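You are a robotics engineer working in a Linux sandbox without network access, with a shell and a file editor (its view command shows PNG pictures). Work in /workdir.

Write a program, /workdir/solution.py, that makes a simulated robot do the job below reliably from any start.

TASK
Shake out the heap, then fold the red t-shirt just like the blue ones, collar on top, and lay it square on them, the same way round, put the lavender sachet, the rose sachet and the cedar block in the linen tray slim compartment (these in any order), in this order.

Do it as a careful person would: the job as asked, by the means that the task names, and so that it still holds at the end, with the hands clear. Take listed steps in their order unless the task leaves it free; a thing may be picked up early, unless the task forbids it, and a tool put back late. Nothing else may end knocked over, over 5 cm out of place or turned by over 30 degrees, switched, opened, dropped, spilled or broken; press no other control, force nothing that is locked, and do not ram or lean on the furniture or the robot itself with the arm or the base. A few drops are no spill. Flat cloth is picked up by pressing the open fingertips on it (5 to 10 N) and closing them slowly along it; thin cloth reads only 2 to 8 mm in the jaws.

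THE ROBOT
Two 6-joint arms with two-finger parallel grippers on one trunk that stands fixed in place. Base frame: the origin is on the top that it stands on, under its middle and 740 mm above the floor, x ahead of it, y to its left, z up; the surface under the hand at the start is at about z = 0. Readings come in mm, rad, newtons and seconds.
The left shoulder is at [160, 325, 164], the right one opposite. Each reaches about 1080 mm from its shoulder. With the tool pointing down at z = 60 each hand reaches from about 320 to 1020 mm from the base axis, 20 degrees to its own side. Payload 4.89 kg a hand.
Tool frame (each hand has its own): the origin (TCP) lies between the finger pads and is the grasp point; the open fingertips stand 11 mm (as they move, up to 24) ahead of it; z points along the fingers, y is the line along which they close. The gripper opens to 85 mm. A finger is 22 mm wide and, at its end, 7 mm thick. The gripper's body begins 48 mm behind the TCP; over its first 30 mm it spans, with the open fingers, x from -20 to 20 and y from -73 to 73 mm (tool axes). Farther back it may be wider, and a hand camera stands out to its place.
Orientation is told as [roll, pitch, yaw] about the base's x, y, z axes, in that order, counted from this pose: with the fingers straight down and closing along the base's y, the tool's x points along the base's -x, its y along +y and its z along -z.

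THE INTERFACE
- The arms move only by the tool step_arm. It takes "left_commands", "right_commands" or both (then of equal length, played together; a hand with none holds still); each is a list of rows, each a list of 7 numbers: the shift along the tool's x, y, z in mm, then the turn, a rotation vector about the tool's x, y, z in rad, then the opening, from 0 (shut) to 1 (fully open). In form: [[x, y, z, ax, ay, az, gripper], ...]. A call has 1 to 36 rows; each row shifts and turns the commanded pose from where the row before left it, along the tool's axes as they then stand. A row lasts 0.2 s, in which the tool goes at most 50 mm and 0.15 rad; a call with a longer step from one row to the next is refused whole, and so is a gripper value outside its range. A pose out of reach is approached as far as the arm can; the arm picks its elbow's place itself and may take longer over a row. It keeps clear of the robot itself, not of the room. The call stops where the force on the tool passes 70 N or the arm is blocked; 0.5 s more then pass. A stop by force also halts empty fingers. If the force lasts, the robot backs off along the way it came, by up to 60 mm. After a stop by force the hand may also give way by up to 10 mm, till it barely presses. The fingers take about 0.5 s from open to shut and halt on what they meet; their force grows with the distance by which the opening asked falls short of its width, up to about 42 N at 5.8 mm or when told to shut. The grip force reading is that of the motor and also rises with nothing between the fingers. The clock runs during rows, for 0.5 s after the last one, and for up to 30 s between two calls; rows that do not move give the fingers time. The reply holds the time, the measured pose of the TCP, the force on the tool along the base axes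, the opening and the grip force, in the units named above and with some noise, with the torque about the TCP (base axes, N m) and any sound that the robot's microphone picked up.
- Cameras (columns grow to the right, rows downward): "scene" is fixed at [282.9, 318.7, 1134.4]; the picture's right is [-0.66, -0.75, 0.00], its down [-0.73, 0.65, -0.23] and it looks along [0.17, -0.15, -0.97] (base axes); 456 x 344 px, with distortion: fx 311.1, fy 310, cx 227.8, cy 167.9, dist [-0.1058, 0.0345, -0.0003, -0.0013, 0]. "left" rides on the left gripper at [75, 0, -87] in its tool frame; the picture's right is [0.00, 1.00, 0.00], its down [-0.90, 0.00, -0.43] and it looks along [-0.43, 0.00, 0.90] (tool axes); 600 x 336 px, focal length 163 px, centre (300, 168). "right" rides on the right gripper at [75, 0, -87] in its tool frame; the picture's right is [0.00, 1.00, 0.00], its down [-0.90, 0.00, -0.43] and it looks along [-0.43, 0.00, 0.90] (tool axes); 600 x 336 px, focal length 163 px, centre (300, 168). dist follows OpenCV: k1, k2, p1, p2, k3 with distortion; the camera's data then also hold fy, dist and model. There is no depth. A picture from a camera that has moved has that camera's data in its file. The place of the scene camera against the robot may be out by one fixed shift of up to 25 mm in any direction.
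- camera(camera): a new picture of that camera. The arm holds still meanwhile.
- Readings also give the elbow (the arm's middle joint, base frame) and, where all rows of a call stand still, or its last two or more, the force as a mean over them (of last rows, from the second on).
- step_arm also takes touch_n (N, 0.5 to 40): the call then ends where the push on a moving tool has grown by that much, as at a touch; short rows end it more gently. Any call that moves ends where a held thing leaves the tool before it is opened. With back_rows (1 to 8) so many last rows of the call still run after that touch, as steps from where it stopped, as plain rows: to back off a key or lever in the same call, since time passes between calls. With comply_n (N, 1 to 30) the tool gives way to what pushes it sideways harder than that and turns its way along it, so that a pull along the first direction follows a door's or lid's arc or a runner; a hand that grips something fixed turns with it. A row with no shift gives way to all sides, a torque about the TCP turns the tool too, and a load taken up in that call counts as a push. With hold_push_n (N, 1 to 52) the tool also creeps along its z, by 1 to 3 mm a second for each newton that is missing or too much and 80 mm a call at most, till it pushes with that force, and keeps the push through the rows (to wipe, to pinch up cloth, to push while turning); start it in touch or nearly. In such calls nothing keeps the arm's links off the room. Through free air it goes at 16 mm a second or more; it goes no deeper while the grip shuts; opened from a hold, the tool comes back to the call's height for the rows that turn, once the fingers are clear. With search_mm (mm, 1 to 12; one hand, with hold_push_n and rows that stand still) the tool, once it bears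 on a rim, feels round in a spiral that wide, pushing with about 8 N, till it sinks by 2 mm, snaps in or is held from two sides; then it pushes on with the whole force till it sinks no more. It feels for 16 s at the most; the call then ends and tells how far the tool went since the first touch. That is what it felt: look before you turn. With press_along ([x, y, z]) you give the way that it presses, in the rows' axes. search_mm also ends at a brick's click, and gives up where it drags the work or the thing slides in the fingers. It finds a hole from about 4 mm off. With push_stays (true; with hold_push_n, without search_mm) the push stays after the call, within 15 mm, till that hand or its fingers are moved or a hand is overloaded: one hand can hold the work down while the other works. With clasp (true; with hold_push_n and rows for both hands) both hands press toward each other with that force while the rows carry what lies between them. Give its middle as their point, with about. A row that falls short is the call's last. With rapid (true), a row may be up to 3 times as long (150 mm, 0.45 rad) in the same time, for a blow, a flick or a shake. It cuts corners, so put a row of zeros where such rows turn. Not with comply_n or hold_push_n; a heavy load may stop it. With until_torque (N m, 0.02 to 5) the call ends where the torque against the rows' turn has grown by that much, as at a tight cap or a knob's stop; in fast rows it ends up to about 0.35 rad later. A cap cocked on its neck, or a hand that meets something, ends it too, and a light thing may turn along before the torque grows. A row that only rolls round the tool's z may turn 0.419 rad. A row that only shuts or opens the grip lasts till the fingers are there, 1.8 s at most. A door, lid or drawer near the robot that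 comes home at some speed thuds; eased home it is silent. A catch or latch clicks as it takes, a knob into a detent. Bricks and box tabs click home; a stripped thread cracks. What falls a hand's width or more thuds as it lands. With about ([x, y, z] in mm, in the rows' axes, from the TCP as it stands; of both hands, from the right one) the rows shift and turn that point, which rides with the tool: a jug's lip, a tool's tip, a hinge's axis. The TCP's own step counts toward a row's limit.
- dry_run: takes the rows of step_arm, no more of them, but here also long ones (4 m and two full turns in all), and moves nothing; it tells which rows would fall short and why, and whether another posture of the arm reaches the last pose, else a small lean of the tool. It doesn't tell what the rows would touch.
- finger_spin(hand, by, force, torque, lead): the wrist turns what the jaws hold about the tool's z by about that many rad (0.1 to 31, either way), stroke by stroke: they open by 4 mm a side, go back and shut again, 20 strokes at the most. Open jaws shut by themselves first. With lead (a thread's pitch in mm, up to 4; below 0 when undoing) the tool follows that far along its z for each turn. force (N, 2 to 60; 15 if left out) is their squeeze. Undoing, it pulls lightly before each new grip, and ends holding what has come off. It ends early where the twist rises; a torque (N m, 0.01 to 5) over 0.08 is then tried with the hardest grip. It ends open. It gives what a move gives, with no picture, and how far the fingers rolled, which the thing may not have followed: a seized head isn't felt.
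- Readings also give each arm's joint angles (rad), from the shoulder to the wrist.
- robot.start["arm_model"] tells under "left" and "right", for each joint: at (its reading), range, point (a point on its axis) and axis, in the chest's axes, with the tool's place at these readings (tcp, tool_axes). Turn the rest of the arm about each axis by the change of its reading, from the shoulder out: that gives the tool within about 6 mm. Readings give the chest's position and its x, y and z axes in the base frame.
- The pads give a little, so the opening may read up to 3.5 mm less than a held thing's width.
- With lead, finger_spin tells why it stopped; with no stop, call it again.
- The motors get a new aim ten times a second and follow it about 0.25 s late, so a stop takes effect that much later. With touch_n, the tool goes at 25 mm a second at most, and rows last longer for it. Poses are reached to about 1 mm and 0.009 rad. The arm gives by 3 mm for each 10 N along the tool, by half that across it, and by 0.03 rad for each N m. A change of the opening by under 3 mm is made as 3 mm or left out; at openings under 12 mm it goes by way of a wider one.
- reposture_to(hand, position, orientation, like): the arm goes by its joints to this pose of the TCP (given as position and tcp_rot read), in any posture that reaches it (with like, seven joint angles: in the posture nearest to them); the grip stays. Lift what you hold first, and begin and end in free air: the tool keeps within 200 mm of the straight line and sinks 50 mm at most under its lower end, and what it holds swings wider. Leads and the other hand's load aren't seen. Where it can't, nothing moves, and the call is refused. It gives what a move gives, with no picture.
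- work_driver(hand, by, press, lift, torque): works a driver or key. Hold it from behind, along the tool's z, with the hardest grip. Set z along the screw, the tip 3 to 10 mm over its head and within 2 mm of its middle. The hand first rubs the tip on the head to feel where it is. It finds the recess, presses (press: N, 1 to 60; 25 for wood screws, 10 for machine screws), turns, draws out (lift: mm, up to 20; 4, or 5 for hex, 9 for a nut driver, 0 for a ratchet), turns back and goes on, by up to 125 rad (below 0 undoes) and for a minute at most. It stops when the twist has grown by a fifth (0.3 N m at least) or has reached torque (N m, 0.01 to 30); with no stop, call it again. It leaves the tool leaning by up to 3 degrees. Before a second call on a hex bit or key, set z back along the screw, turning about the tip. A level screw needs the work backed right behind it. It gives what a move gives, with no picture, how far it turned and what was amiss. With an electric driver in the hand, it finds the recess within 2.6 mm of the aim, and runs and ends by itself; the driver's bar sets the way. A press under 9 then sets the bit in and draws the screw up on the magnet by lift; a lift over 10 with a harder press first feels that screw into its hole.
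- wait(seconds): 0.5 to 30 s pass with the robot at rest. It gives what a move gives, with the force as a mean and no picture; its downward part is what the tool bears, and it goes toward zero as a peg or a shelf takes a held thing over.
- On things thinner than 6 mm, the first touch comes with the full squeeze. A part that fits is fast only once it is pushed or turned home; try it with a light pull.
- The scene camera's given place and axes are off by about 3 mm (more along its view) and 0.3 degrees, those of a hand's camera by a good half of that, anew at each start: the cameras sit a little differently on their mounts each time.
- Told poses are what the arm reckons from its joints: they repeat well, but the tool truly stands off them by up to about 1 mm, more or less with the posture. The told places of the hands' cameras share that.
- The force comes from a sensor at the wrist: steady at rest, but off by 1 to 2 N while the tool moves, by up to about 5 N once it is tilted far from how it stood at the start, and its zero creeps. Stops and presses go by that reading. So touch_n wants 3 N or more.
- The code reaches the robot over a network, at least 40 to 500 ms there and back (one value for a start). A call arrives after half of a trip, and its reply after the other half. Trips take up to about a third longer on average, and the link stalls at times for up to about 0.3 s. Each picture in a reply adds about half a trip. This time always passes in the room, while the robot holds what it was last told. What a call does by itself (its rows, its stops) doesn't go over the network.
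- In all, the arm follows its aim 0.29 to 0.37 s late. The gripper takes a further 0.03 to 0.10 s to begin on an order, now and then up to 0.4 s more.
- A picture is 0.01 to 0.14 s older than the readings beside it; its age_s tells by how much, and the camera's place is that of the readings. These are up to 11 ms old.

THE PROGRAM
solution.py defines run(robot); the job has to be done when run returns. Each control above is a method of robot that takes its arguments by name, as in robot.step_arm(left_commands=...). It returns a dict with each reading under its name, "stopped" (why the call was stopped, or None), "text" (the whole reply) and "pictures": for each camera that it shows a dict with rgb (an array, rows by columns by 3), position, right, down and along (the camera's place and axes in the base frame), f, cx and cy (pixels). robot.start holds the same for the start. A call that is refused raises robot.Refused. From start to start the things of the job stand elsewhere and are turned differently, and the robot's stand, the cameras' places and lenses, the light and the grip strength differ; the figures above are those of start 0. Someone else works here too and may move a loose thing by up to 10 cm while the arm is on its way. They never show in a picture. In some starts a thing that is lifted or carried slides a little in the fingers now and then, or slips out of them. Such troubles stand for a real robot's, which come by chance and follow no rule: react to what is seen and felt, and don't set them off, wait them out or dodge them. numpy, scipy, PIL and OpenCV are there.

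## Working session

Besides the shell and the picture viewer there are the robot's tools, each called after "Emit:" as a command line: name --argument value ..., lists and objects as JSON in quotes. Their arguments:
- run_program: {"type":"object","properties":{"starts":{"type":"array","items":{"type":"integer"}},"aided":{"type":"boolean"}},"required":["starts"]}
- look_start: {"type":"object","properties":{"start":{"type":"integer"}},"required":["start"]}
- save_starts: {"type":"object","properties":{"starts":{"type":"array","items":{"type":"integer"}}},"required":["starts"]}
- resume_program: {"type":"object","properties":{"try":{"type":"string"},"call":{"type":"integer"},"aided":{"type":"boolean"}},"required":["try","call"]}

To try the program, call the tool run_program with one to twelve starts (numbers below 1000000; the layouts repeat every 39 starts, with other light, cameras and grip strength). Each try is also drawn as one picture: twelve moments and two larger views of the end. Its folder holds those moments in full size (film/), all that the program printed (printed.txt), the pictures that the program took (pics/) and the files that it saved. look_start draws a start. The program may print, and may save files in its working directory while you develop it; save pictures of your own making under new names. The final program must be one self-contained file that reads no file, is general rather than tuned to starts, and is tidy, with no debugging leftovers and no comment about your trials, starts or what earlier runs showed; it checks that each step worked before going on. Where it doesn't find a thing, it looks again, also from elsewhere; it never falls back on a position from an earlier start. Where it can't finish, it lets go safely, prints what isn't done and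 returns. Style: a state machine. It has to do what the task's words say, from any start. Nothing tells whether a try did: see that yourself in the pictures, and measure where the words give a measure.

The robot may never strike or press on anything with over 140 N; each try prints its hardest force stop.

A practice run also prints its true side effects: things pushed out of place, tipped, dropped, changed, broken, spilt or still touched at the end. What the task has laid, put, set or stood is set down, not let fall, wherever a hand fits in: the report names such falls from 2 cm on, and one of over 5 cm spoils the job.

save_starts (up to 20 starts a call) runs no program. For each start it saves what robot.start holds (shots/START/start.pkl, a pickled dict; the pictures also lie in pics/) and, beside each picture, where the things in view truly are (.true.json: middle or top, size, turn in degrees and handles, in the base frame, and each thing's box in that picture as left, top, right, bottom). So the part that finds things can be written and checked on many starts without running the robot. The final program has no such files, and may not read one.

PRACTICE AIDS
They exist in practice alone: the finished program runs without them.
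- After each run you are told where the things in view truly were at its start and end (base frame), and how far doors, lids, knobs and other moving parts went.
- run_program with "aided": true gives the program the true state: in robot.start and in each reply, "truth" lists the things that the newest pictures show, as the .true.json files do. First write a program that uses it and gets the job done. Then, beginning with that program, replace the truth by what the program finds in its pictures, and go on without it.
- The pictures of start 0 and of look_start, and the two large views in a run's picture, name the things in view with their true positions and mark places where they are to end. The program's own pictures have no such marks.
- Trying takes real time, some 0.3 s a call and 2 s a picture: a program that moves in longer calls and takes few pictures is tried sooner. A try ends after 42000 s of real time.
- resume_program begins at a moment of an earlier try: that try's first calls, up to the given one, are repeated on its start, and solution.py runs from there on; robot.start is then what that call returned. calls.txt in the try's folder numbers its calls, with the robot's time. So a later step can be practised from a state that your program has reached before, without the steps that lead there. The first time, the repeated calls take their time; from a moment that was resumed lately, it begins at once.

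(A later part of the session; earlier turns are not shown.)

```bash
cd /workdir; cat dev/src/d_job.py
```

```text
# ---------------------------------------------------------------- the job

class Step(Enum):
    SURVEY = "find the red shirt and the pile"
    SHAKE_OUT = "shake out the heap"
    TURN_FACE_DOWN = "turn the shirt face down"
    SPREAD = "spread the shirt"
    FOLD_RIGHT = "fold in the right side"
    FOLD_LEFT = "fold in the left side"
    FOLD_HEM = "fold up the hem"
    STACK = "lay the shirt on the pile"
    SQUARE_UP = "square the shirt with the pile"
    STOW = "put the sachets and the block in the slim compartment"
    DONE = "done"


class Setback(Exception):
    """Something did not work out; the job goes on at the step named, else at the same one."""

    def __init__(self, trouble, step=None):
        super().__init__(trouble)
        self.step = step


def require(condition, trouble, step=None):
    if not condition:
        raise Setback(trouble, step)


class Job:
    """One method for each step. Each checks what the step before left and names the next."""

    def __init__(self, robot):
        self.arms = Arms(robot)
        self.pile = None            # the outline of the blue shirts
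        self.slot = None            # the frame of the slim compartment
        self.lane = None            # the frame of the clear strip of table where the shirt is folded
        self.shirt_place = None
        self.shirt_pictures = None  # kept until the shirt is touched
        self.things_left = list(SMALL_THINGS)
        self.count = Counter()      # how often each step was tried and each remedy used
        self.flaws = []

    # Looking.

    def survey(self):
        pictures = []
        for x, y in ((480, 300), (360, 200), (600, 420), (560, 20), (400, -150)):
            self.arms.travel({LEFT: upright(LEFT, (x, y), 439, 0, OPEN),
                              RIGHT: upright(RIGHT, (x - 70, y - 400), 439, 0, OPEN)})
            pictures += [self.arms.picture(hand) for hand in HANDS]
            view = PlanView(pictures, Frame((600, 100)), (520, 800), PILE_HEIGHT - 10, pixel=3.0)
            self.pile, contour = find_pile(view) or self.pile, view.red_shirt()
            if self.pile and contour is not None:
                self.shirt_place, self.shirt_pictures = view.points(contour).mean(axis=0), None
                tray_side = self.pile.frame.world(np.array([-150, 215]), -TRAY_WIDTH / 2)
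                self.lane = Frame((LANE_START, min(-140, tray_side[:, 1].min() - LANE_HALF_WIDTH)))
                return Step.SHAKE_OUT
        raise Setback("the red shirt or the pile is not in sight")

    def look_at_shirt(self, thickness=6.0, height=340.0):
        """The red shirt as it lies now."""
        for rise in (0, 40, 80):
            if not self.shirt_pictures:
                x, y = np.clip(self.shirt_place[0], 340, 620), self.shirt_place[1]
                self.arms.travel({hand: upright(hand, (x, y + 110 * side), height + rise,
                                                -side * np.pi / 2, OPEN)
                                  for hand, side in SIDE.items()})
                self.shirt_pictures = [self.arms.picture(hand) for hand in HANDS]
            view = PlanView(self.shirt_pictures, Frame(self.shirt_place), (450, 450), thickness)
            contour = view.red_shirt()
            if contour is not None:
                self.shirt_place = view.points(contour).mean(axis=0)
                if view.is_whole(contour):
                    return Shirt(view.points(contour), view.print_area(contour))
            self.shirt_pictures = None
        raise Setback("the red shirt is not in sight", Step.SURVEY)

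    def picture_of_pile(self, rise=0.0):
        frame = self.pile.frame
        place = frame.world(0, -40)
        self.arms.move({LEFT: upright(LEFT, place, 290 + rise, frame.angle - np.pi / 2, OPEN),
                        RIGHT: upright(RIGHT, (500, min(-250, place[1] - 420)), 290, np.pi / 2, OPEN)})
        return self.arms.picture(LEFT)

    def look_at_pile(self):
        for rise in (0, 80):
            view = PlanView([self.picture_of_pile(rise)], self.pile.frame, (260, 240),
                            PILE_HEIGHT - 10, pixel=1.5)
            pile = find_pile(view)
            if pile:
                self.pile = pile
                return
        raise Setback("the pile is not in sight", Step.SURVEY)

    def lies_as_seen(self, hand, place, points, surface):
        """Whether the cloth under a hovering hand still has the outline that was seen."""
        view = PlanView([self.arms.picture(hand)], Frame(place), (40, 40), surface + 6)
        differs = view.seen & (view.red != view.inside(view.contour(points)))
        return differs.sum() < 0.35 * view.seen.sum()

    def ground(self, place):
        """The height to expect under cloth at a place."""
        tray = tray_round(self.pile.frame.moved(PILE_TO_SLOT))
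        return PILE_HEIGHT if clearance(place, tray) < 20 else 0.0

    # Handling the cloth.

    def take(self, points, grips, pinch, yaw=0.0, splay=0.0, thickness=0.0):
        """Pinch the shirt, seen with this outline, at frames on its edge that head inward.

        The hands keep near a yaw, their cameras splayed apart. After a miss they take more.
        """
        deeper = 6 * (self.count["misses"] % 3)
        places = {hand: grip.world(pinch.inset + deeper, 0) for hand, grip in grips.items()}
        lean, toward = lean_clear_of_body(places)

        def pose(hand, rise):
            across = toward if lean else grips[hand].angle - np.pi / 2
            aim = (places[hand], self.ground(places[hand]) + thickness + rise,
                   nearest_turn(across, yaw - SIDE[hand] * splay), pinch.opening + deeper)
            return leaning(*aim, lean, toward) if lean else upright(hand, *aim)

        self.shirt_pictures = None
        require(self.arms.travel({hand: pose(hand, HOVER) if hand in grips
                                  else shifted(self.arms.pose(hand), [0, 200 * side, 0])
                                  for hand, side in SIDE.items()}),
                "the hands did not get above the shirt")
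        require(all(self.lies_as_seen(hand, place, points, self.ground(place) + thickness)
                    for hand, place in places.items()), "the shirt has been moved")
        caught = self.arms.pinch({hand: pose(hand, 0) for hand in grips}, pinch.push)
        self.count["misses"] = 0 if caught else self.count["misses"] + 1
        require(caught, "the pinch did not catch the cloth")

    def take_end(self, outline, end, spacing, pinch, thickness):
        """Pinch the near (0) or the far (1) end of an outline with the hands side by side."""
        offsets = {hand: side * spacing / 2 * np.sign(outline.frame.along[0])
                   for hand, side in SIDE.items()}
        self.take(outline.points, {hand: outline.frame.moved(outline.ends(v)[end], v, end * np.pi)
                                   for hand, v in offsets.items()},
                  pinch, splay=np.pi / 2, thickness=thickness)

    def carry(self, *waypoints, **options):
        arrived = self.arms.move(*waypoints, **options)
        require(self.arms.holds_cloth(), "the shirt slipped out of the fingers")
        require(arrived, "the hands were stopped on their way")

    def lift_and_shake(self, points, left, right, pinch, stretch, turn=0.0):
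        """Take the shirt at two grips, hang it over the lane, draw it taut and shake it."""
        turn += nearest_turn(np.pi / 2 - bearing(left.origin - right.origin), 0, 2 * np.pi)
        self.take(points, {LEFT: left, RIGHT: right}, pinch, yaw=-turn / 2, splay=0.25)
        self.shirt_place = self.lane.world(210, 0)
        self.carry(self.arms.displaced([0, 0, 130], 0), *self.arms.abreast(self.lane, HANG))
        widest = min(distance(left.origin, right.origin) + stretch, 2 * LANE_HALF_WIDTH)
        self.arms.move(*self.arms.abreast(self.lane, HANG, widest), touch_n=3)
        require(self.arms.holds_cloth(), "the shirt slipped out of the fingers")
        span = distance(self.arms.tip(LEFT), self.arms.tip(RIGHT)) - 15
        self.carry(*self.arms.abreast(self.lane, SHAKE, span), step=145, rapid=True)

    def lift_by_hem(self, turn=0.0):
        hem = open_hem(self.look_at_shirt())
        require(hem, "the hem does not lie open", Step.SHAKE_OUT)
        right, left = (hem.frame.moved(hem.ends(v)[0] + 2, v) for v in hem.sides(20) + (24, -24))
        if hem.frame.along[0] < -0.5:
            left, right = right, left
        self.lift_and_shake(hem.points, left, right, EDGE_PINCH, 40, turn)

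    def lay(self, frame, course):
        self.carry(*self.arms.abreast(frame, course))
        self.arms.let_go(STROKE * np.sign(course[-1][0] - course[0][0]) * frame.along)

    def turn_over(self, axis, rest):
        """Swing the pinched edge over a line, the u axis of a frame, and let go at a height."""
        starts = {hand: axis.local(self.arms.tip(hand)[:2]) for hand in self.arms.pinching()}
        radius = max((v for _, v in starts.values()), key=abs)
        arc = [{hand: upright(hand, axis.world(u, v * np.cos(angle)),
                              6 + 0.8 * abs(v) * np.sin(angle) + (rest - 6) * angle / np.pi,
                              self.arms.yaw(hand), 0)
                for hand, (u, v) in starts.items()}
               for angle in np.linspace(0, np.pi, int(6 + abs(radius) / 22))[1:]]
        require(self.arms.move(*arc) or self.arms.move(*arc[len(arc) // 2:]),
                "the hands were stopped on their way")
        self.arms.let_go(-np.sign(radius) * STROKE * axis.across)

    def fold_side(self, outline, side):
        """Fold one side in, held at the hem and at the sleeve."""
        hem = outline.frame.moved(38, side * outline.reach(side, [38])[0], -side * np.pi / 2)
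        self.take(outline.points, {LEFT: hem, RIGHT: side_grip(outline, side, SLEEVE_BIAS)}, EDGE_PINCH)
        self.turn_over(outline.frame.moved(v=side * (FOLD_WIDTH / 2 + FOLD_ALLOWANCE)), rest=14)

    def tuck_in(self, outline, side):
        """Fold in what sticks out past a side fold. False if that is not called for."""
        grip, excess = stray_part(outline, side)
        if excess < 11 or self.count["tucks"] >= 4:
            return False
        self.count["tucks"] += 1
        pinch = EDGE_PINCH if excess > 35 else TIP_PINCH
        self.take(outline.points, {LEFT if side > 0 else RIGHT: grip}, pinch)
        self.turn_over(grip.moved(max(excess - FOLD_ALLOWANCE, 30), turn=np.pi / 2), rest=16)
        return True

    def lay_on_pile(self, packet):
        """Lift the packet, heading from collar to fold, by the fold and lay it on face up."""
        self.take_end(packet, 1, 130, PACKET_PINCH, thickness=12)
        hanging = packet.length - PACKET_PINCH.inset
        rise = PILE_HEIGHT + hanging + 32 - self.arms.tip(LEFT)[2]
        self.carry(self.arms.displaced(np.append(-0.7 * hanging * packet.frame.along, rise), 0))
        frame = self.pile.frame.moved(packet.length / 2 - PACKET_PINCH.inset - FOLD_SPRING)
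        course = ((-hanging, hanging + 32), (-hanging, hanging + 30), (-hanging, hanging + 2),
                  (-15, 33), (0, 13))
        poses = [{hand: upright(hand, frame.world(u, side * 65), PILE_HEIGHT + height,
                                frame.angle - side * np.pi / 2, 0) for hand, side in SIDE.items()}
                 for u, height in course]
        self.carry(poses[0])
        self.shirt_place = self.pile.frame.origin
        self.carry(*poses[1:], step=30)
        self.arms.let_go()

    # The steps with the shirt.

    def shake_out(self):
        shirt = self.look_at_shirt(height=320)
        left, right = corners_to_shake(shirt, self.count[Step.SHAKE_OUT] % 2)
        self.lift_and_shake(shirt.points, left, right, TIP_PINCH, 2 * LANE_HALF_WIDTH)
        self.lay(self.lane, LAY_AWAY)
        return Step.SPREAD

    def turn_face_down(self):
        self.lift_by_hem(np.pi / 2)
        self.lay(self.lane.moved(110, turn=np.pi / 2), LAY_ACROSS)
        return Step.SPREAD

    def spread(self):
        self.lift_by_hem()
        self.lay(self.lane, LAY_TOWARD)
        self.count["spreads"] += 1
        return Step.FOLD_RIGHT

    def fold_right(self):
        shirt = self.look_at_shirt()
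        outline = flat_shirt(shirt)
        require(outline, "the shirt does not lie flat",
                Step.SPREAD if self.count["spreads"] % 2 else Step.SHAKE_OUT)
        require(shirt.print_area < 600, "the shirt lies face up", Step.TURN_FACE_DOWN)
        self.fold_side(outline, -1)
        return Step.FOLD_LEFT

    def fold_left(self):
        outline = half_folded(self.look_at_shirt())
        require(outline, "the right side is not folded in", Step.FOLD_RIGHT)
        if self.tuck_in(outline, -1):
            return Step.FOLD_LEFT
        self.fold_side(outline, 1)
        return Step.FOLD_HEM

    def fold_hem(self):
        strip = folded_strip(self.look_at_shirt(thickness=8))
        require(strip, "the sides are not folded in", Step.FOLD_LEFT)
        if self.tuck_in(strip, 1) or self.tuck_in(strip, -1):
            return Step.FOLD_HEM
        strip = strip.aligned(BODY)
        self.take_end(strip, 0, 136, EDGE_PINCH, thickness=5)
        line = strip.collar()[0] - FOLD_LENGTH - FOLD_ALLOWANCE - 4
        self.turn_over(strip.frame.moved(line, turn=np.pi / 2), rest=28)
        self.shirt_place = strip.frame.world(line + FOLD_LENGTH / 2, 0)
        return Step.STACK

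    def stack(self):
        self.look_at_pile()
        packet = folded_packet(self.look_at_shirt(thickness=12, height=240), np.pi)
        require(packet, "the hem is not folded up", Step.FOLD_HEM)
        self.lay_on_pile(packet)
        return Step.SQUARE_UP

    def square_up(self):
        view = PlanView([self.picture_of_pile(20)], self.pile.frame, (300, 260), PILE_HEIGHT + 12)
        contour = view.red_shirt()
        require(contour is not None, "the red shirt is not on the pile", Step.SURVEY)
        packet = folded_packet(Shirt(view.points(contour), 0), self.pile.frame.angle)
        require(packet, "the red shirt has come unfolded", Step.SHAKE_OUT)
        edges = overhang(packet, self.pile)
        skew = abs(nearest_turn(packet.frame.angle - self.pile.frame.angle, 0))
        is_square = -17 < edges.min() and edges.max() < 11 and skew < np.radians(4.5)
        if not is_square and self.count[Step.SQUARE_UP] < 4:
            self.lay_on_pile(packet)
            return Step.SQUARE_UP
        if edges.min() < -25 or edges.max() > 15:
            self.flaws.append("the red shirt does not lie square on the pile")
        return Step.STOW

    # The sachets and the block.

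    def look_at_slot(self):
        """Find the slim compartment. Gives the things that show in and near it."""
        guess = self.slot or self.pile.frame.moved(PILE_TO_SLOT)
        for back, height in ((0, 240), (40, 300), (-40, 300)):
            self.arms.move({LEFT: upright(LEFT, guess.world(-back, 0), height, guess.angle, OPEN)})
            picture = self.arms.picture(LEFT)
            slot = find_slot(picture, guess)
            if slot:
                self.slot = slot
                return find_small_things(picture, slot.world(100, 0))
        raise Setback("the slim compartment is not in sight")

    def look_for_things(self):
        """Where the things are, by name, looked for from more places while one is missing."""
        things = self.look_at_slot()
        for u, v in ((130, 0), (130, 160), (130, -160), (230, 0), (-160, 0)):
            if len(things) == len(SMALL_THINGS):
                break
            place = self.slot.world(u, v)
            self.arms.move({LEFT: upright(LEFT, place, 230, self.slot.angle, OPEN)})
            things = {**find_small_things(self.arms.picture(LEFT), place), **things}
        return things

    def is_stowed(self, thing):
        u, v = self.slot.local(corners(thing))
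        return np.abs(u).max() < SLOT_WIDTH / 2 + 7 and np.abs(v).max() < SLOT_LENGTH / 2 + 7

    def berth(self, name, things):
        """The free place in the compartment that is nearest to the thing's own, as a frame."""
        taken = [self.slot.local(thing.frame.origin)[1]
                 for thing in things.values() if self.is_stowed(thing)]

        def merit(v):
            room = min([66.0] + [abs(v - other) for other in taken])
            return room - 0.01 * abs(v - SMALL_THINGS[name].berth)

        return self.slot.moved(v=max(range(-78, 79), key=merit))

    def plan_grip(self, name, things):
        """The frame (fingers closing along v) and the breadth of the grip with most room."""
        thing = things[name]
        obstacles = [tray_round(self.slot)] + [other for key, other in things.items() if key != name]
        grips = []
        for turn, breadth, preference in ((np.pi / 2, thing.length, 3), (0, thing.width, 0)):
            frame = Frame(thing.frame.origin, nearest_turn(thing.frame.angle + turn, self.slot.angle))
            fingers = np.array([frame.world(u, side * (breadth / 2 + GRIP_ROOM + v))
                                for u in (-12, -4, 4, 12) for v in (0, 8, 16) for side in (1, -1)])
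            room = min(clearance(fingers, obstacle) for obstacle in obstacles)
            merit = min(room, 5) + preference - 4 * self.count[name, breadth]
            grips.append((merit, frame, breadth))
        return max(grips, key=lambda grip: grip[0])[1:]

    def pick(self, name, things):
        """Grip a thing once it is seen to lie under the hand. Gives the grip's frame and breadth."""
        frame, breadth = self.plan_grip(name, things)
        require(self.arms.move({LEFT: upright(LEFT, frame.origin, 70, frame.angle, OPEN)}),
                f"the hand did not get above the {name}")
        seen = find_small_things(self.arms.picture(LEFT), frame.origin)
        require(name in seen and distance(seen[name].frame.origin, frame.origin) < 25,
                f"the {name} is not where it was")
        frame, breadth = self.plan_grip(name, {**things, **seen})
        pose = upright(LEFT, frame.origin, GRIP_HEIGHT, frame.angle, breadth)
        require(self.arms.move({LEFT: shifted(pose, [0, 0, 26], breadth + 2 * GRIP_ROOM)}),
                f"the {name} is out of reach")
        if not self.arms.move({LEFT: shifted(pose, 0, breadth + 2 * GRIP_ROOM)}, touch_n=6):
            self.count[name, breadth] += 1
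            raise Setback("a finger came down on something")
        self.arms.move({LEFT: shifted(pose, 0, breadth - 12)})
        require(self.holds_thing(breadth), f"the fingers missed the {name}")
        return frame, breadth

    def holds_thing(self, breadth):
        return abs(self.arms.width(LEFT) - breadth) < 7

    def lower_into(self, grip, frame, berth, breadth):
        """Carry the held thing to its berth and lower it. True once it stands on the floor there."""
        over = shifted(grip, [0, 0, CARRY_RISE])
        for u, v in ((0, 0), (6, 0), (-6, 0), (0, 6), (0, -6), (12, 0), (-12, 0)):
            goal = carried(grip, frame, berth.moved(u, v))
            arrived = self.arms.move({LEFT: over}, {LEFT: shifted(goal, [0, 0, CARRY_RISE])})
            require(self.holds_thing(breadth), "the thing slipped out of the fingers")
            require(arrived, "the hand was stopped on its way")
            over = self.arms.pose(LEFT)
            self.arms.move({LEFT: shifted(goal, [0, 0, TRAY_FLOOR - 4])}, touch_n=4)
            if self.arms.pose(LEFT).position[2] < goal.position[2] + TRAY_FLOOR + 8:
                return True
        self.arms.move({LEFT: over}, {LEFT: shifted(grip, [0, 0, CARRY_RISE])})
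        return False

    def stow(self):
        things = self.look_for_things()
        self.things_left = [name for name in SMALL_THINGS
                            if name not in things or not self.is_stowed(things[name])]
        if not self.things_left:
            return Step.DONE
        in_sight = [name for name in self.things_left if name in things]
        require(in_sight, f"the {self.things_left[0]} is not in sight")
        name = min(in_sight, key=lambda name: distance(things[name].frame.origin, self.slot.origin))
        frame, breadth = self.pick(name, things)
        require(self.lower_into(self.arms.pose(LEFT), frame, self.berth(name, things), breadth),
                f"the {name} does not go into the compartment")
        opened = shifted(self.arms.pose(LEFT), 0, self.arms.width(LEFT) + 8)
        self.arms.move({LEFT: opened})
        self.arms.move({LEFT: shifted(opened, [0, 0, 50])})
        return Step.STOW

    # Setbacks.

    def free_hands(self):
        """Lay down whatever is held, let go of it and raise the hands."""
        holding = [hand for hand in HANDS if self.arms.holds_anything(hand)]
        lowest = min((self.arms.tip(hand)[2] for hand in holding), default=0)
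        if lowest > 120 and len(self.arms.pinching()) == 2:
            self.shirt_place = self.lane.world(210, 0)
            span = min(220, distance(self.arms.tip(LEFT), self.arms.tip(RIGHT)))
            self.arms.move(self.arms.displaced([0, 0, max(0, 400 - lowest)], 0),
                           *self.arms.abreast(self.lane.moved(30), LAY_AWAY, span))
        elif lowest > 15:
            poses = {hand: self.arms.pose(hand) for hand in holding}
            self.arms.move(raised(poses, 6 - lowest), touch_n=4)
        poses = {hand: shifted(self.arms.pose(hand), 0, min(OPEN, max(38, self.arms.width(hand) + 9)))
                 for hand in HANDS}
        self.arms.move(poses)
        self.arms.move({hand: shifted(pose, [0, 0, max(0, 130 - self.arms.tip(hand)[2])])
                        for hand, pose in poses.items()})


def lean_clear_of_body(places):
    """The lean, and its bearing, that keeps the wrists over these places off the shoulders."""
    inward = min((SHOULDER_AXIS[hand][:2] - place for hand, place in places.items()), key=np.linalg.norm)
    lack = BODY_RADIUS - np.linalg.norm(inward)
    return np.arcsin(np.clip(lack / (TOOL_LENGTH + 23), 0, 0.55)), bearing(inward)


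def tray_round(slot):
    return Thing(slot.moved(SLOT_WIDTH / 2 + WALL - TRAY_LENGTH / 2), TRAY_LENGTH, TRAY_WIDTH)


def corners(thing):
    return thing.frame.world(np.array([1, 1, -1, -1]) * thing.length / 2,
                             np.array([1, -1, 1, -1]) * thing.width / 2)


def clearance(points, thing):
    """The least distance of the points from a thing's sides, below zero inside it."""
    u, v = thing.frame.local(points)
    return float(np.maximum(np.abs(u) - thing.length / 2, np.abs(v) - thing.width / 2).min())


MOST_TRIES = {Step.SURVEY: 3, Step.STOW: 14}


def run(robot):
    job = Job(robot)
    step = Step.SURVEY
    while step is not Step.DONE and job.count[step] < MOST_TRIES.get(step, 10):
        job.count[step] += 1
        try:
            step = getattr(job, step.name.lower())()
        except Setback as setback:
            print(f"Setback ({step.value}): {setback}.")
            job.free_hands()
            step = setback.step or step
    job.free_hands()
    steps = list(Step)
    for undone in steps[steps.index(step):-1]:
        print(f"Not done: {undone.value}.")
    for flaw in job.flaws:
        print(f"Not done: {flaw}.")
```

```bash
cd /workdir; cat dev/src/b_see.py dev/src/c_shirt.py
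```

```text
# ---------------------------------------------------------------- seeing

Thing = namedtuple("Thing", "frame length width")


class PlanView:
    """Hand camera pictures laid on a level plane, as if seen from straight above."""

    def __init__(self, pictures, frame, half_size, height, pixel=2.0):
        self.frame, self.half_size, self.pixel = frame, np.array(half_size, float), pixel
        self.u = np.arange(-half_size[0], half_size[0], pixel)
        self.v = np.arange(-half_size[1], half_size[1], pixel)
        places = frame.world(*np.meshgrid(self.u, self.v))
        points = np.dstack([places, np.full(places.shape[:2], height)])
        self.rgb = np.zeros(points.shape, np.float32)
        best_slant = np.full(points.shape[:2], 1.6)
        for picture in pictures:
            rgb, slant = self._sample(picture, points)
            better = slant < best_slant
            self.rgb[better], best_slant[better] = rgb[better], slant[better]
        self.seen = best_slant < 1.6
        red, green, blue = cv2.split(cv2.GaussianBlur(self.rgb, (0, 0), 0.8))
        self.brightness = red + green + blue + 30
        self.magenta = (red - 2 * green + blue) / self.brightness
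        self.warmth = (red - blue) / self.brightness
        self.red = (self.magenta > 0.10) & (self.warmth > 0.10)

    @staticmethod
    def _sample(picture, points):
        """The picture's colours at the points, and how slantwise it sees them."""
        rays = points - picture["position"]
        depth = np.maximum(rays @ picture["along"], 1.0)
        columns = (picture["f"] * (rays @ picture["right"]) / depth + picture["cx"] - 0.5)
        rows = (picture["f"] * (rays @ picture["down"]) / depth + picture["cy"] - 0.5)
        columns, rows = columns.astype(np.float32), rows.astype(np.float32)
        clear = np.ones(picture["rgb"].shape[:2], np.uint8)
        cv2.fillPoly(clear, [GRIPPER_IN_PICTURE], 0)
        clear = cv2.remap(clear, columns, rows, cv2.INTER_NEAREST) > 0
        slant = np.hypot(rays[..., 0], rays[..., 1]) / np.abs(rays[..., 2])
        rgb = cv2.remap(picture["rgb"], columns, rows, cv2.INTER_CUBIC, borderMode=cv2.BORDER_REPLICATE)
        return rgb, np.where(clear & (depth > 20), slant, np.inf)

    def patches(self, mask, bridge=0.0):
        """The outer contours of a mask, largest first, with gaps up to bridge closed."""
        size = int(bridge / self.pixel) | 1
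        disc = cv2.getStructuringElement(cv2.MORPH_ELLIPSE, (size, size))
        mask = cv2.morphologyEx((mask & self.seen).astype(np.uint8), cv2.MORPH_CLOSE, disc)
        contours, _ = cv2.findContours(mask, cv2.RETR_EXTERNAL, cv2.CHAIN_APPROX_NONE)
        return sorted(contours, key=cv2.contourArea, reverse=True)

    def area(self, contour):
        return cv2.contourArea(contour) * self.pixel ** 2

    def inside(self, contour):
        return cv2.fillPoly(np.zeros(self.seen.shape, np.uint8), [contour], 1) > 0

    def points(self, contour):
        return self.frame.world(*(contour[:, 0] * self.pixel - self.half_size).T)

    def contour(self, points):
        pixels = (np.transpose(self.frame.local(points)) + self.half_size) / self.pixel
        return np.round(pixels).astype(np.int32)[:, None]

    def is_whole(self, contour):
        """Whether the patch lies clear of everything that the pictures miss."""
        seen = cv2.erode(self.seen.astype(np.uint8), np.ones((5, 5), np.uint8), borderValue=0)
        return bool(seen[contour[:, 0, 1], contour[:, 0, 0]].all())

    def red_shirt(self):
        """The contour of the red shirt, or None."""
        patches = self.patches(self.red, bridge=18)
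        return patches[0] if patches and self.area(patches[0]) > 10000 else None

    def print_area(self, contour):
        """How much of the pale print on the shirt's front shows."""
        hull = self.inside(cv2.convexHull(contour))
        white = (self.warmth < 0.08) & (self.brightness > 1.3 * np.median(self.brightness[hull]))
        core = cv2.erode(hull.astype(np.uint8), np.ones((15, 15), np.uint8)) > 0
        return (white & core & self.inside(contour)).sum() * self.pixel ** 2


def bounding_box(points):
    """The smallest rectangle round the points, its frame along the longer side."""
    centre, (a, b), degrees = cv2.minAreaRect(points.astype(np.float32))
    angle = np.radians(degrees) + (np.pi / 2 if b > a else 0)
    return Thing(Frame(centre, angle), max(a, b), min(a, b))


def farthest_pair(points):
    hull = cv2.convexHull(points.astype(np.float32))[:, 0].astype(float)
    gaps = np.linalg.norm(hull[:, None] - hull[None], axis=2)
    return hull[list(np.unravel_index(gaps.argmax(), gaps.shape))]


def find_pile(view):
    """The outline of the folded blue shirts in a frame heading from collar to fold, or None."""
    for contour in view.patches((view.warmth < -0.04) & (view.magenta > -0.025), bridge=8):
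        points = view.points(contour)
        box = bounding_box(points)
        if (180 < box.length < 290 and 140 < box.width < 240 and view.is_whole(contour)
                and view.area(contour) > 0.8 * box.length * box.width):
            ways = [Outline(points, box.frame.moved(turn=turn)).squared() for turn in (0, np.pi)]
            return max(ways, key=neckline_depth)
    return None


def neckline_depth(outline):
    """How far the middle of the near end is scooped out between two collar points."""
    def near(offsets):
        return np.array([outline.ends(v)[0] for v in offsets])

    points = [near(side * np.arange(38, 66, 4)).min() for side in (1, -1)]
    return near(np.arange(-20, 21, 5)).mean() - np.mean(points)


def find_slot(picture, guess):
    """The frame of the slim compartment, fitted to its four bright walls near a guess, or None."""
    def best_pair(light, places, spacing):
        beside = np.array([np.roll(light, shift, axis=1) for shift in (8, -8)])
        ridges = light - 0.7 * beside.max(axis=0) - 0.3 * beside.min(axis=0)
        ridge = np.percentile(ridges, 30, axis=0)
        half = int(round(spacing / 2))
        score = np.where(np.abs(places) < 35, np.roll(ridge, half) + np.roll(ridge, -half), -np.inf)
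        return score.max(), places[score.argmax()]

    fits = []
    for turn in np.radians(np.arange(-6, 6.1, 1.0)):
        view = PlanView([picture], guess.moved(turn=turn), (90, 180), RIM_HEIGHT, pixel=1.0)
        light = np.log(view.brightness)
        score_u, u = best_pair(light[np.abs(view.v) < 115], view.u, SLOT_WIDTH + WALL)
        score_v, v = best_pair(light[:, np.abs(view.u - u + 10) < 44].T, view.v, SLOT_LENGTH + WALL)
        fits.append((score_u, score_v, view.frame.moved(u, v)))
    score_u, score_v, frame = max(fits, key=lambda fit: fit[0])
    return frame if score_u > 0.2 and score_v > 0.08 else None


def find_small_things(picture, centre):
    """The sachets and the block that a picture shows round a place, by name."""
    view = PlanView([picture], Frame(centre), (260, 400), THING_HEIGHT / 2, pixel=1.0)
    wood = view.seen & (view.warmth > 0.06) & (np.abs(view.magenta + 0.025) < 0.045)
    if not wood.any():
        return {}
    wood &= view.brightness >= np.median(view.brightness[wood])
    magenta = cv2.GaussianBlur(view.magenta, (0, 0), 1.2) - np.median(view.magenta[wood])
    warmth = view.warmth - np.median(view.warmth[wood])
    tinted = cv2.morphologyEx((magenta > 0.06).astype(np.uint8), cv2.MORPH_OPEN, np.ones((7, 7)))
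    masks = {name: np.zeros_like(view.seen) for name in SMALL_THINGS}
    for contour in view.patches(tinted > 0):
        if 200 < view.area(contour) < 5000:
            inside = view.inside(contour)
            tint = np.median(magenta[inside]), np.median(warmth[inside])
            unlike, name = min((distance(kind.tint, tint), name) for name, kind in SMALL_THINGS.items())
            masks[name] |= inside & (unlike < 0.11)
    found = {}
    for name, kind in SMALL_THINGS.items():
        fits = [fit_box(view.points(contour), kind, picture["position"])
                for contour in view.patches(masks[name], bridge=13)
                if view.area(contour) > 800 and view.is_whole(contour)]
        frame, misfit = min(fits, key=lambda fit: fit[1], default=(None, np.inf))
        if misfit < 7:
            found[name] = Thing(frame, kind.length, kind.width)
    return found


def fit_box(points, kind, eye):
    """The frame of a box with this silhouette at half its height, and the misfit of its shape."""
    directions = heading(np.radians(np.arange(0, 180, 5))).T
    high, low = (points @ directions.T).max(axis=0), (points @ directions.T).min(axis=0)
    centre = np.linalg.lstsq(directions, (high + low) / 2, rcond=None)[0]
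    smear = (centre - eye[:2]) * THING_HEIGHT / (eye[2] - THING_HEIGHT / 2)
    breadth = high - low - 0.7 * np.abs(directions @ smear)
    fits = []
    for angle in np.radians(np.arange(0, 180, 1.5)):
        frame = Frame(centre, angle)
        rounding = 10.0
        expected = ((kind.length - rounding) * np.abs(directions @ frame.along)
                    + (kind.width - rounding) * np.abs(directions @ frame.across) + rounding)
        error = breadth - expected
        fits.append((np.std(error) + 0.4 * abs(error.mean()), frame))
    misfit, frame = min(fits, key=lambda fit: fit[0])
    return frame, misfit


# ---------------------------------------------------------------- the shirt's shapes

Shirt = namedtuple("Shirt", "points print_area")
WAIST = np.arange(50, 221, 10)                  # stations from the hem, below the sleeves
BODY = np.r_[30:231:20, 370, 375, 380]          # and those at the shoulders


def corners_to_shake(shirt, keep):
    """Two corners to take the shirt by, the left hand's first, as frames heading into it.

    A heap or a rope is taken by its ends, a wider shape by one end (0 or 1) and a third corner.
    """
    def left_first(places):
        return sorted(places, key=lambda place: 0.3 * place[0] - place[1])

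    ends = left_first(farthest_pair(shirt.points))
    offsets = np.abs(Frame(ends[0], bearing(ends[1] - ends[0])).local(shirt.points)[1])
    pair, middle = ends, np.mean(ends, axis=0)
    if offsets.max() > 150:
        third = shirt.points[offsets.argmax()]
        pair, middle = left_first([ends[keep], third]), np.mean([*ends, third], axis=0)
    return [Frame(corner, bearing(middle - corner)) for corner in pair]


def rear_edge(shirt, angle=0.0):
    """The outline in a frame that heads near an angle from between the two corners behind."""
    u, v = Frame((0, 0), angle).local(shirt.points)
    left, right = (shirt.points[np.argmin(u - side * v)] for side in (1, -1))
    return Outline(shirt.points, Frame((left + right) / 2, bearing(left - right) - np.pi / 2))


def from_hem(outline):
    """The outline with its frame moved along itself to the hem."""
    return outline.moved(np.median([outline.ends(v)[0] for v in np.arange(-60, 61, 10)]))


def toward_collar(body, collar):
    """The outline in a frame from the hem through the middle of the waist and a (u, v)."""
    return from_hem(body.moved(70, 0, bearing(collar - (70, 0))))


def open_hem(shirt):
    """The outline in a frame that heads inward from the hem, if that lies open, or None."""
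    for angle in np.radians((0, 45, -45, 90, -90, 135, -135, 180)):
        outline = rear_edge(shirt, angle)
        widths = np.array([np.ptp(outline.sides(u)) for u in (25, 60, 100)]) / SHIRT_WIDTH
        bow = max(abs(outline.ends(v)[0]) for v in np.arange(-100, 101, 20))
        if 0.85 < widths.min() and widths.max() < 1.13 and bow < 35 and outline.length > 150:
            return outline
    return None


def flat_shirt(shirt):
    """The outline in a frame from hem to collar, if the shirt lies flat, or None."""
    body = rear_edge(shirt).aligned(WAIST)
    outline = toward_collar(body, body.collar())
    shoulders = [outline.ends(side * 120)[1] for side in (1, -1)]
    half_widths = np.array([outline.reach(side, WAIST) for side in (1, -1)])
    is_flat = (abs(outline.collar()[0] - SHIRT_LENGTH) < 30
               and abs(distance(outline.tip(1), outline.tip(-1)) - COLLAR_WIDTH) < 28
               and min(shoulders) > outline.collar()[0] - 60
               and np.abs(half_widths - SHIRT_WIDTH / 2).max() < 22)
    return outline if is_flat else None


def is_folded_in(outline, side):
    return (outline.length > SHIRT_LENGTH - 40
            and -30 < np.percentile(outline.reach(side, BODY), 20) - FOLD_WIDTH / 2 < 45)


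def half_folded(shirt):
    """The outline in a frame from hem to collar, if the right side is folded in, or None."""
    body = rear_edge(shirt).aligned(WAIST, left_share=1).moved(v=-SHIRT_WIDTH / 2)
    outline = toward_collar(body, body.tip(1) - (0, COLLAR_WIDTH / 2))
    is_spread = np.abs(outline.reach(1, WAIST) - SHIRT_WIDTH / 2).max() < 22
    return outline if is_spread and is_folded_in(outline, -1) else None


def folded_strip(shirt):
    """The outline in a frame from hem to collar, if both sides are folded in, or None."""
    outline = from_hem(rear_edge(shirt).aligned(BODY, left_share=0).moved(v=FOLD_WIDTH / 2))
    is_straight = np.abs(outline.reach(-1, BODY) - FOLD_WIDTH / 2).max() < 22
    return outline if is_straight and is_folded_in(outline, 1) else None


def stray_part(outline, side):
    """The tip of what sticks out past a side fold, as a frame heading inward, and by how much."""
    crease = np.clip(np.median(outline.reach(side, BODY)), FOLD_WIDTH / 2, FOLD_WIDTH / 2 + 12)
    return side_grip(outline, side, 0), (side * outline.v).max() - crease


def side_grip(outline, side, bias):
    """The frame, heading inward, where the outline reaches most to one side and, by bias, ahead."""
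    reach = side * outline.v + bias * outline.u
    place = outline.points[reach > reach.max() - 2].mean(axis=0)
    return Frame(place, outline.frame.angle - side * np.pi / 2)


def folded_packet(shirt, angle):
    """The outline in a frame at its middle, heading near an angle, if it is folded up, or None."""
    outline = Outline(shirt.points, Frame(shirt.points.mean(axis=0), angle)).squared()
    is_packet = -25 < outline.length - FOLD_LENGTH < 45 and abs(outline.width() - FOLD_WIDTH) < 30
    return outline if is_packet else None


def overhang(outline, pile):
    """How far the collar end, the fold and the sides stand out beyond those of the pile."""
    u, v = pile.frame.local(outline.points)
    return (np.array([-u.min(), u.max(), -v.min(), v.max()])
            - np.repeat([pile.length, pile.width()], 2) / 2 - PILE_FRINGE)
```

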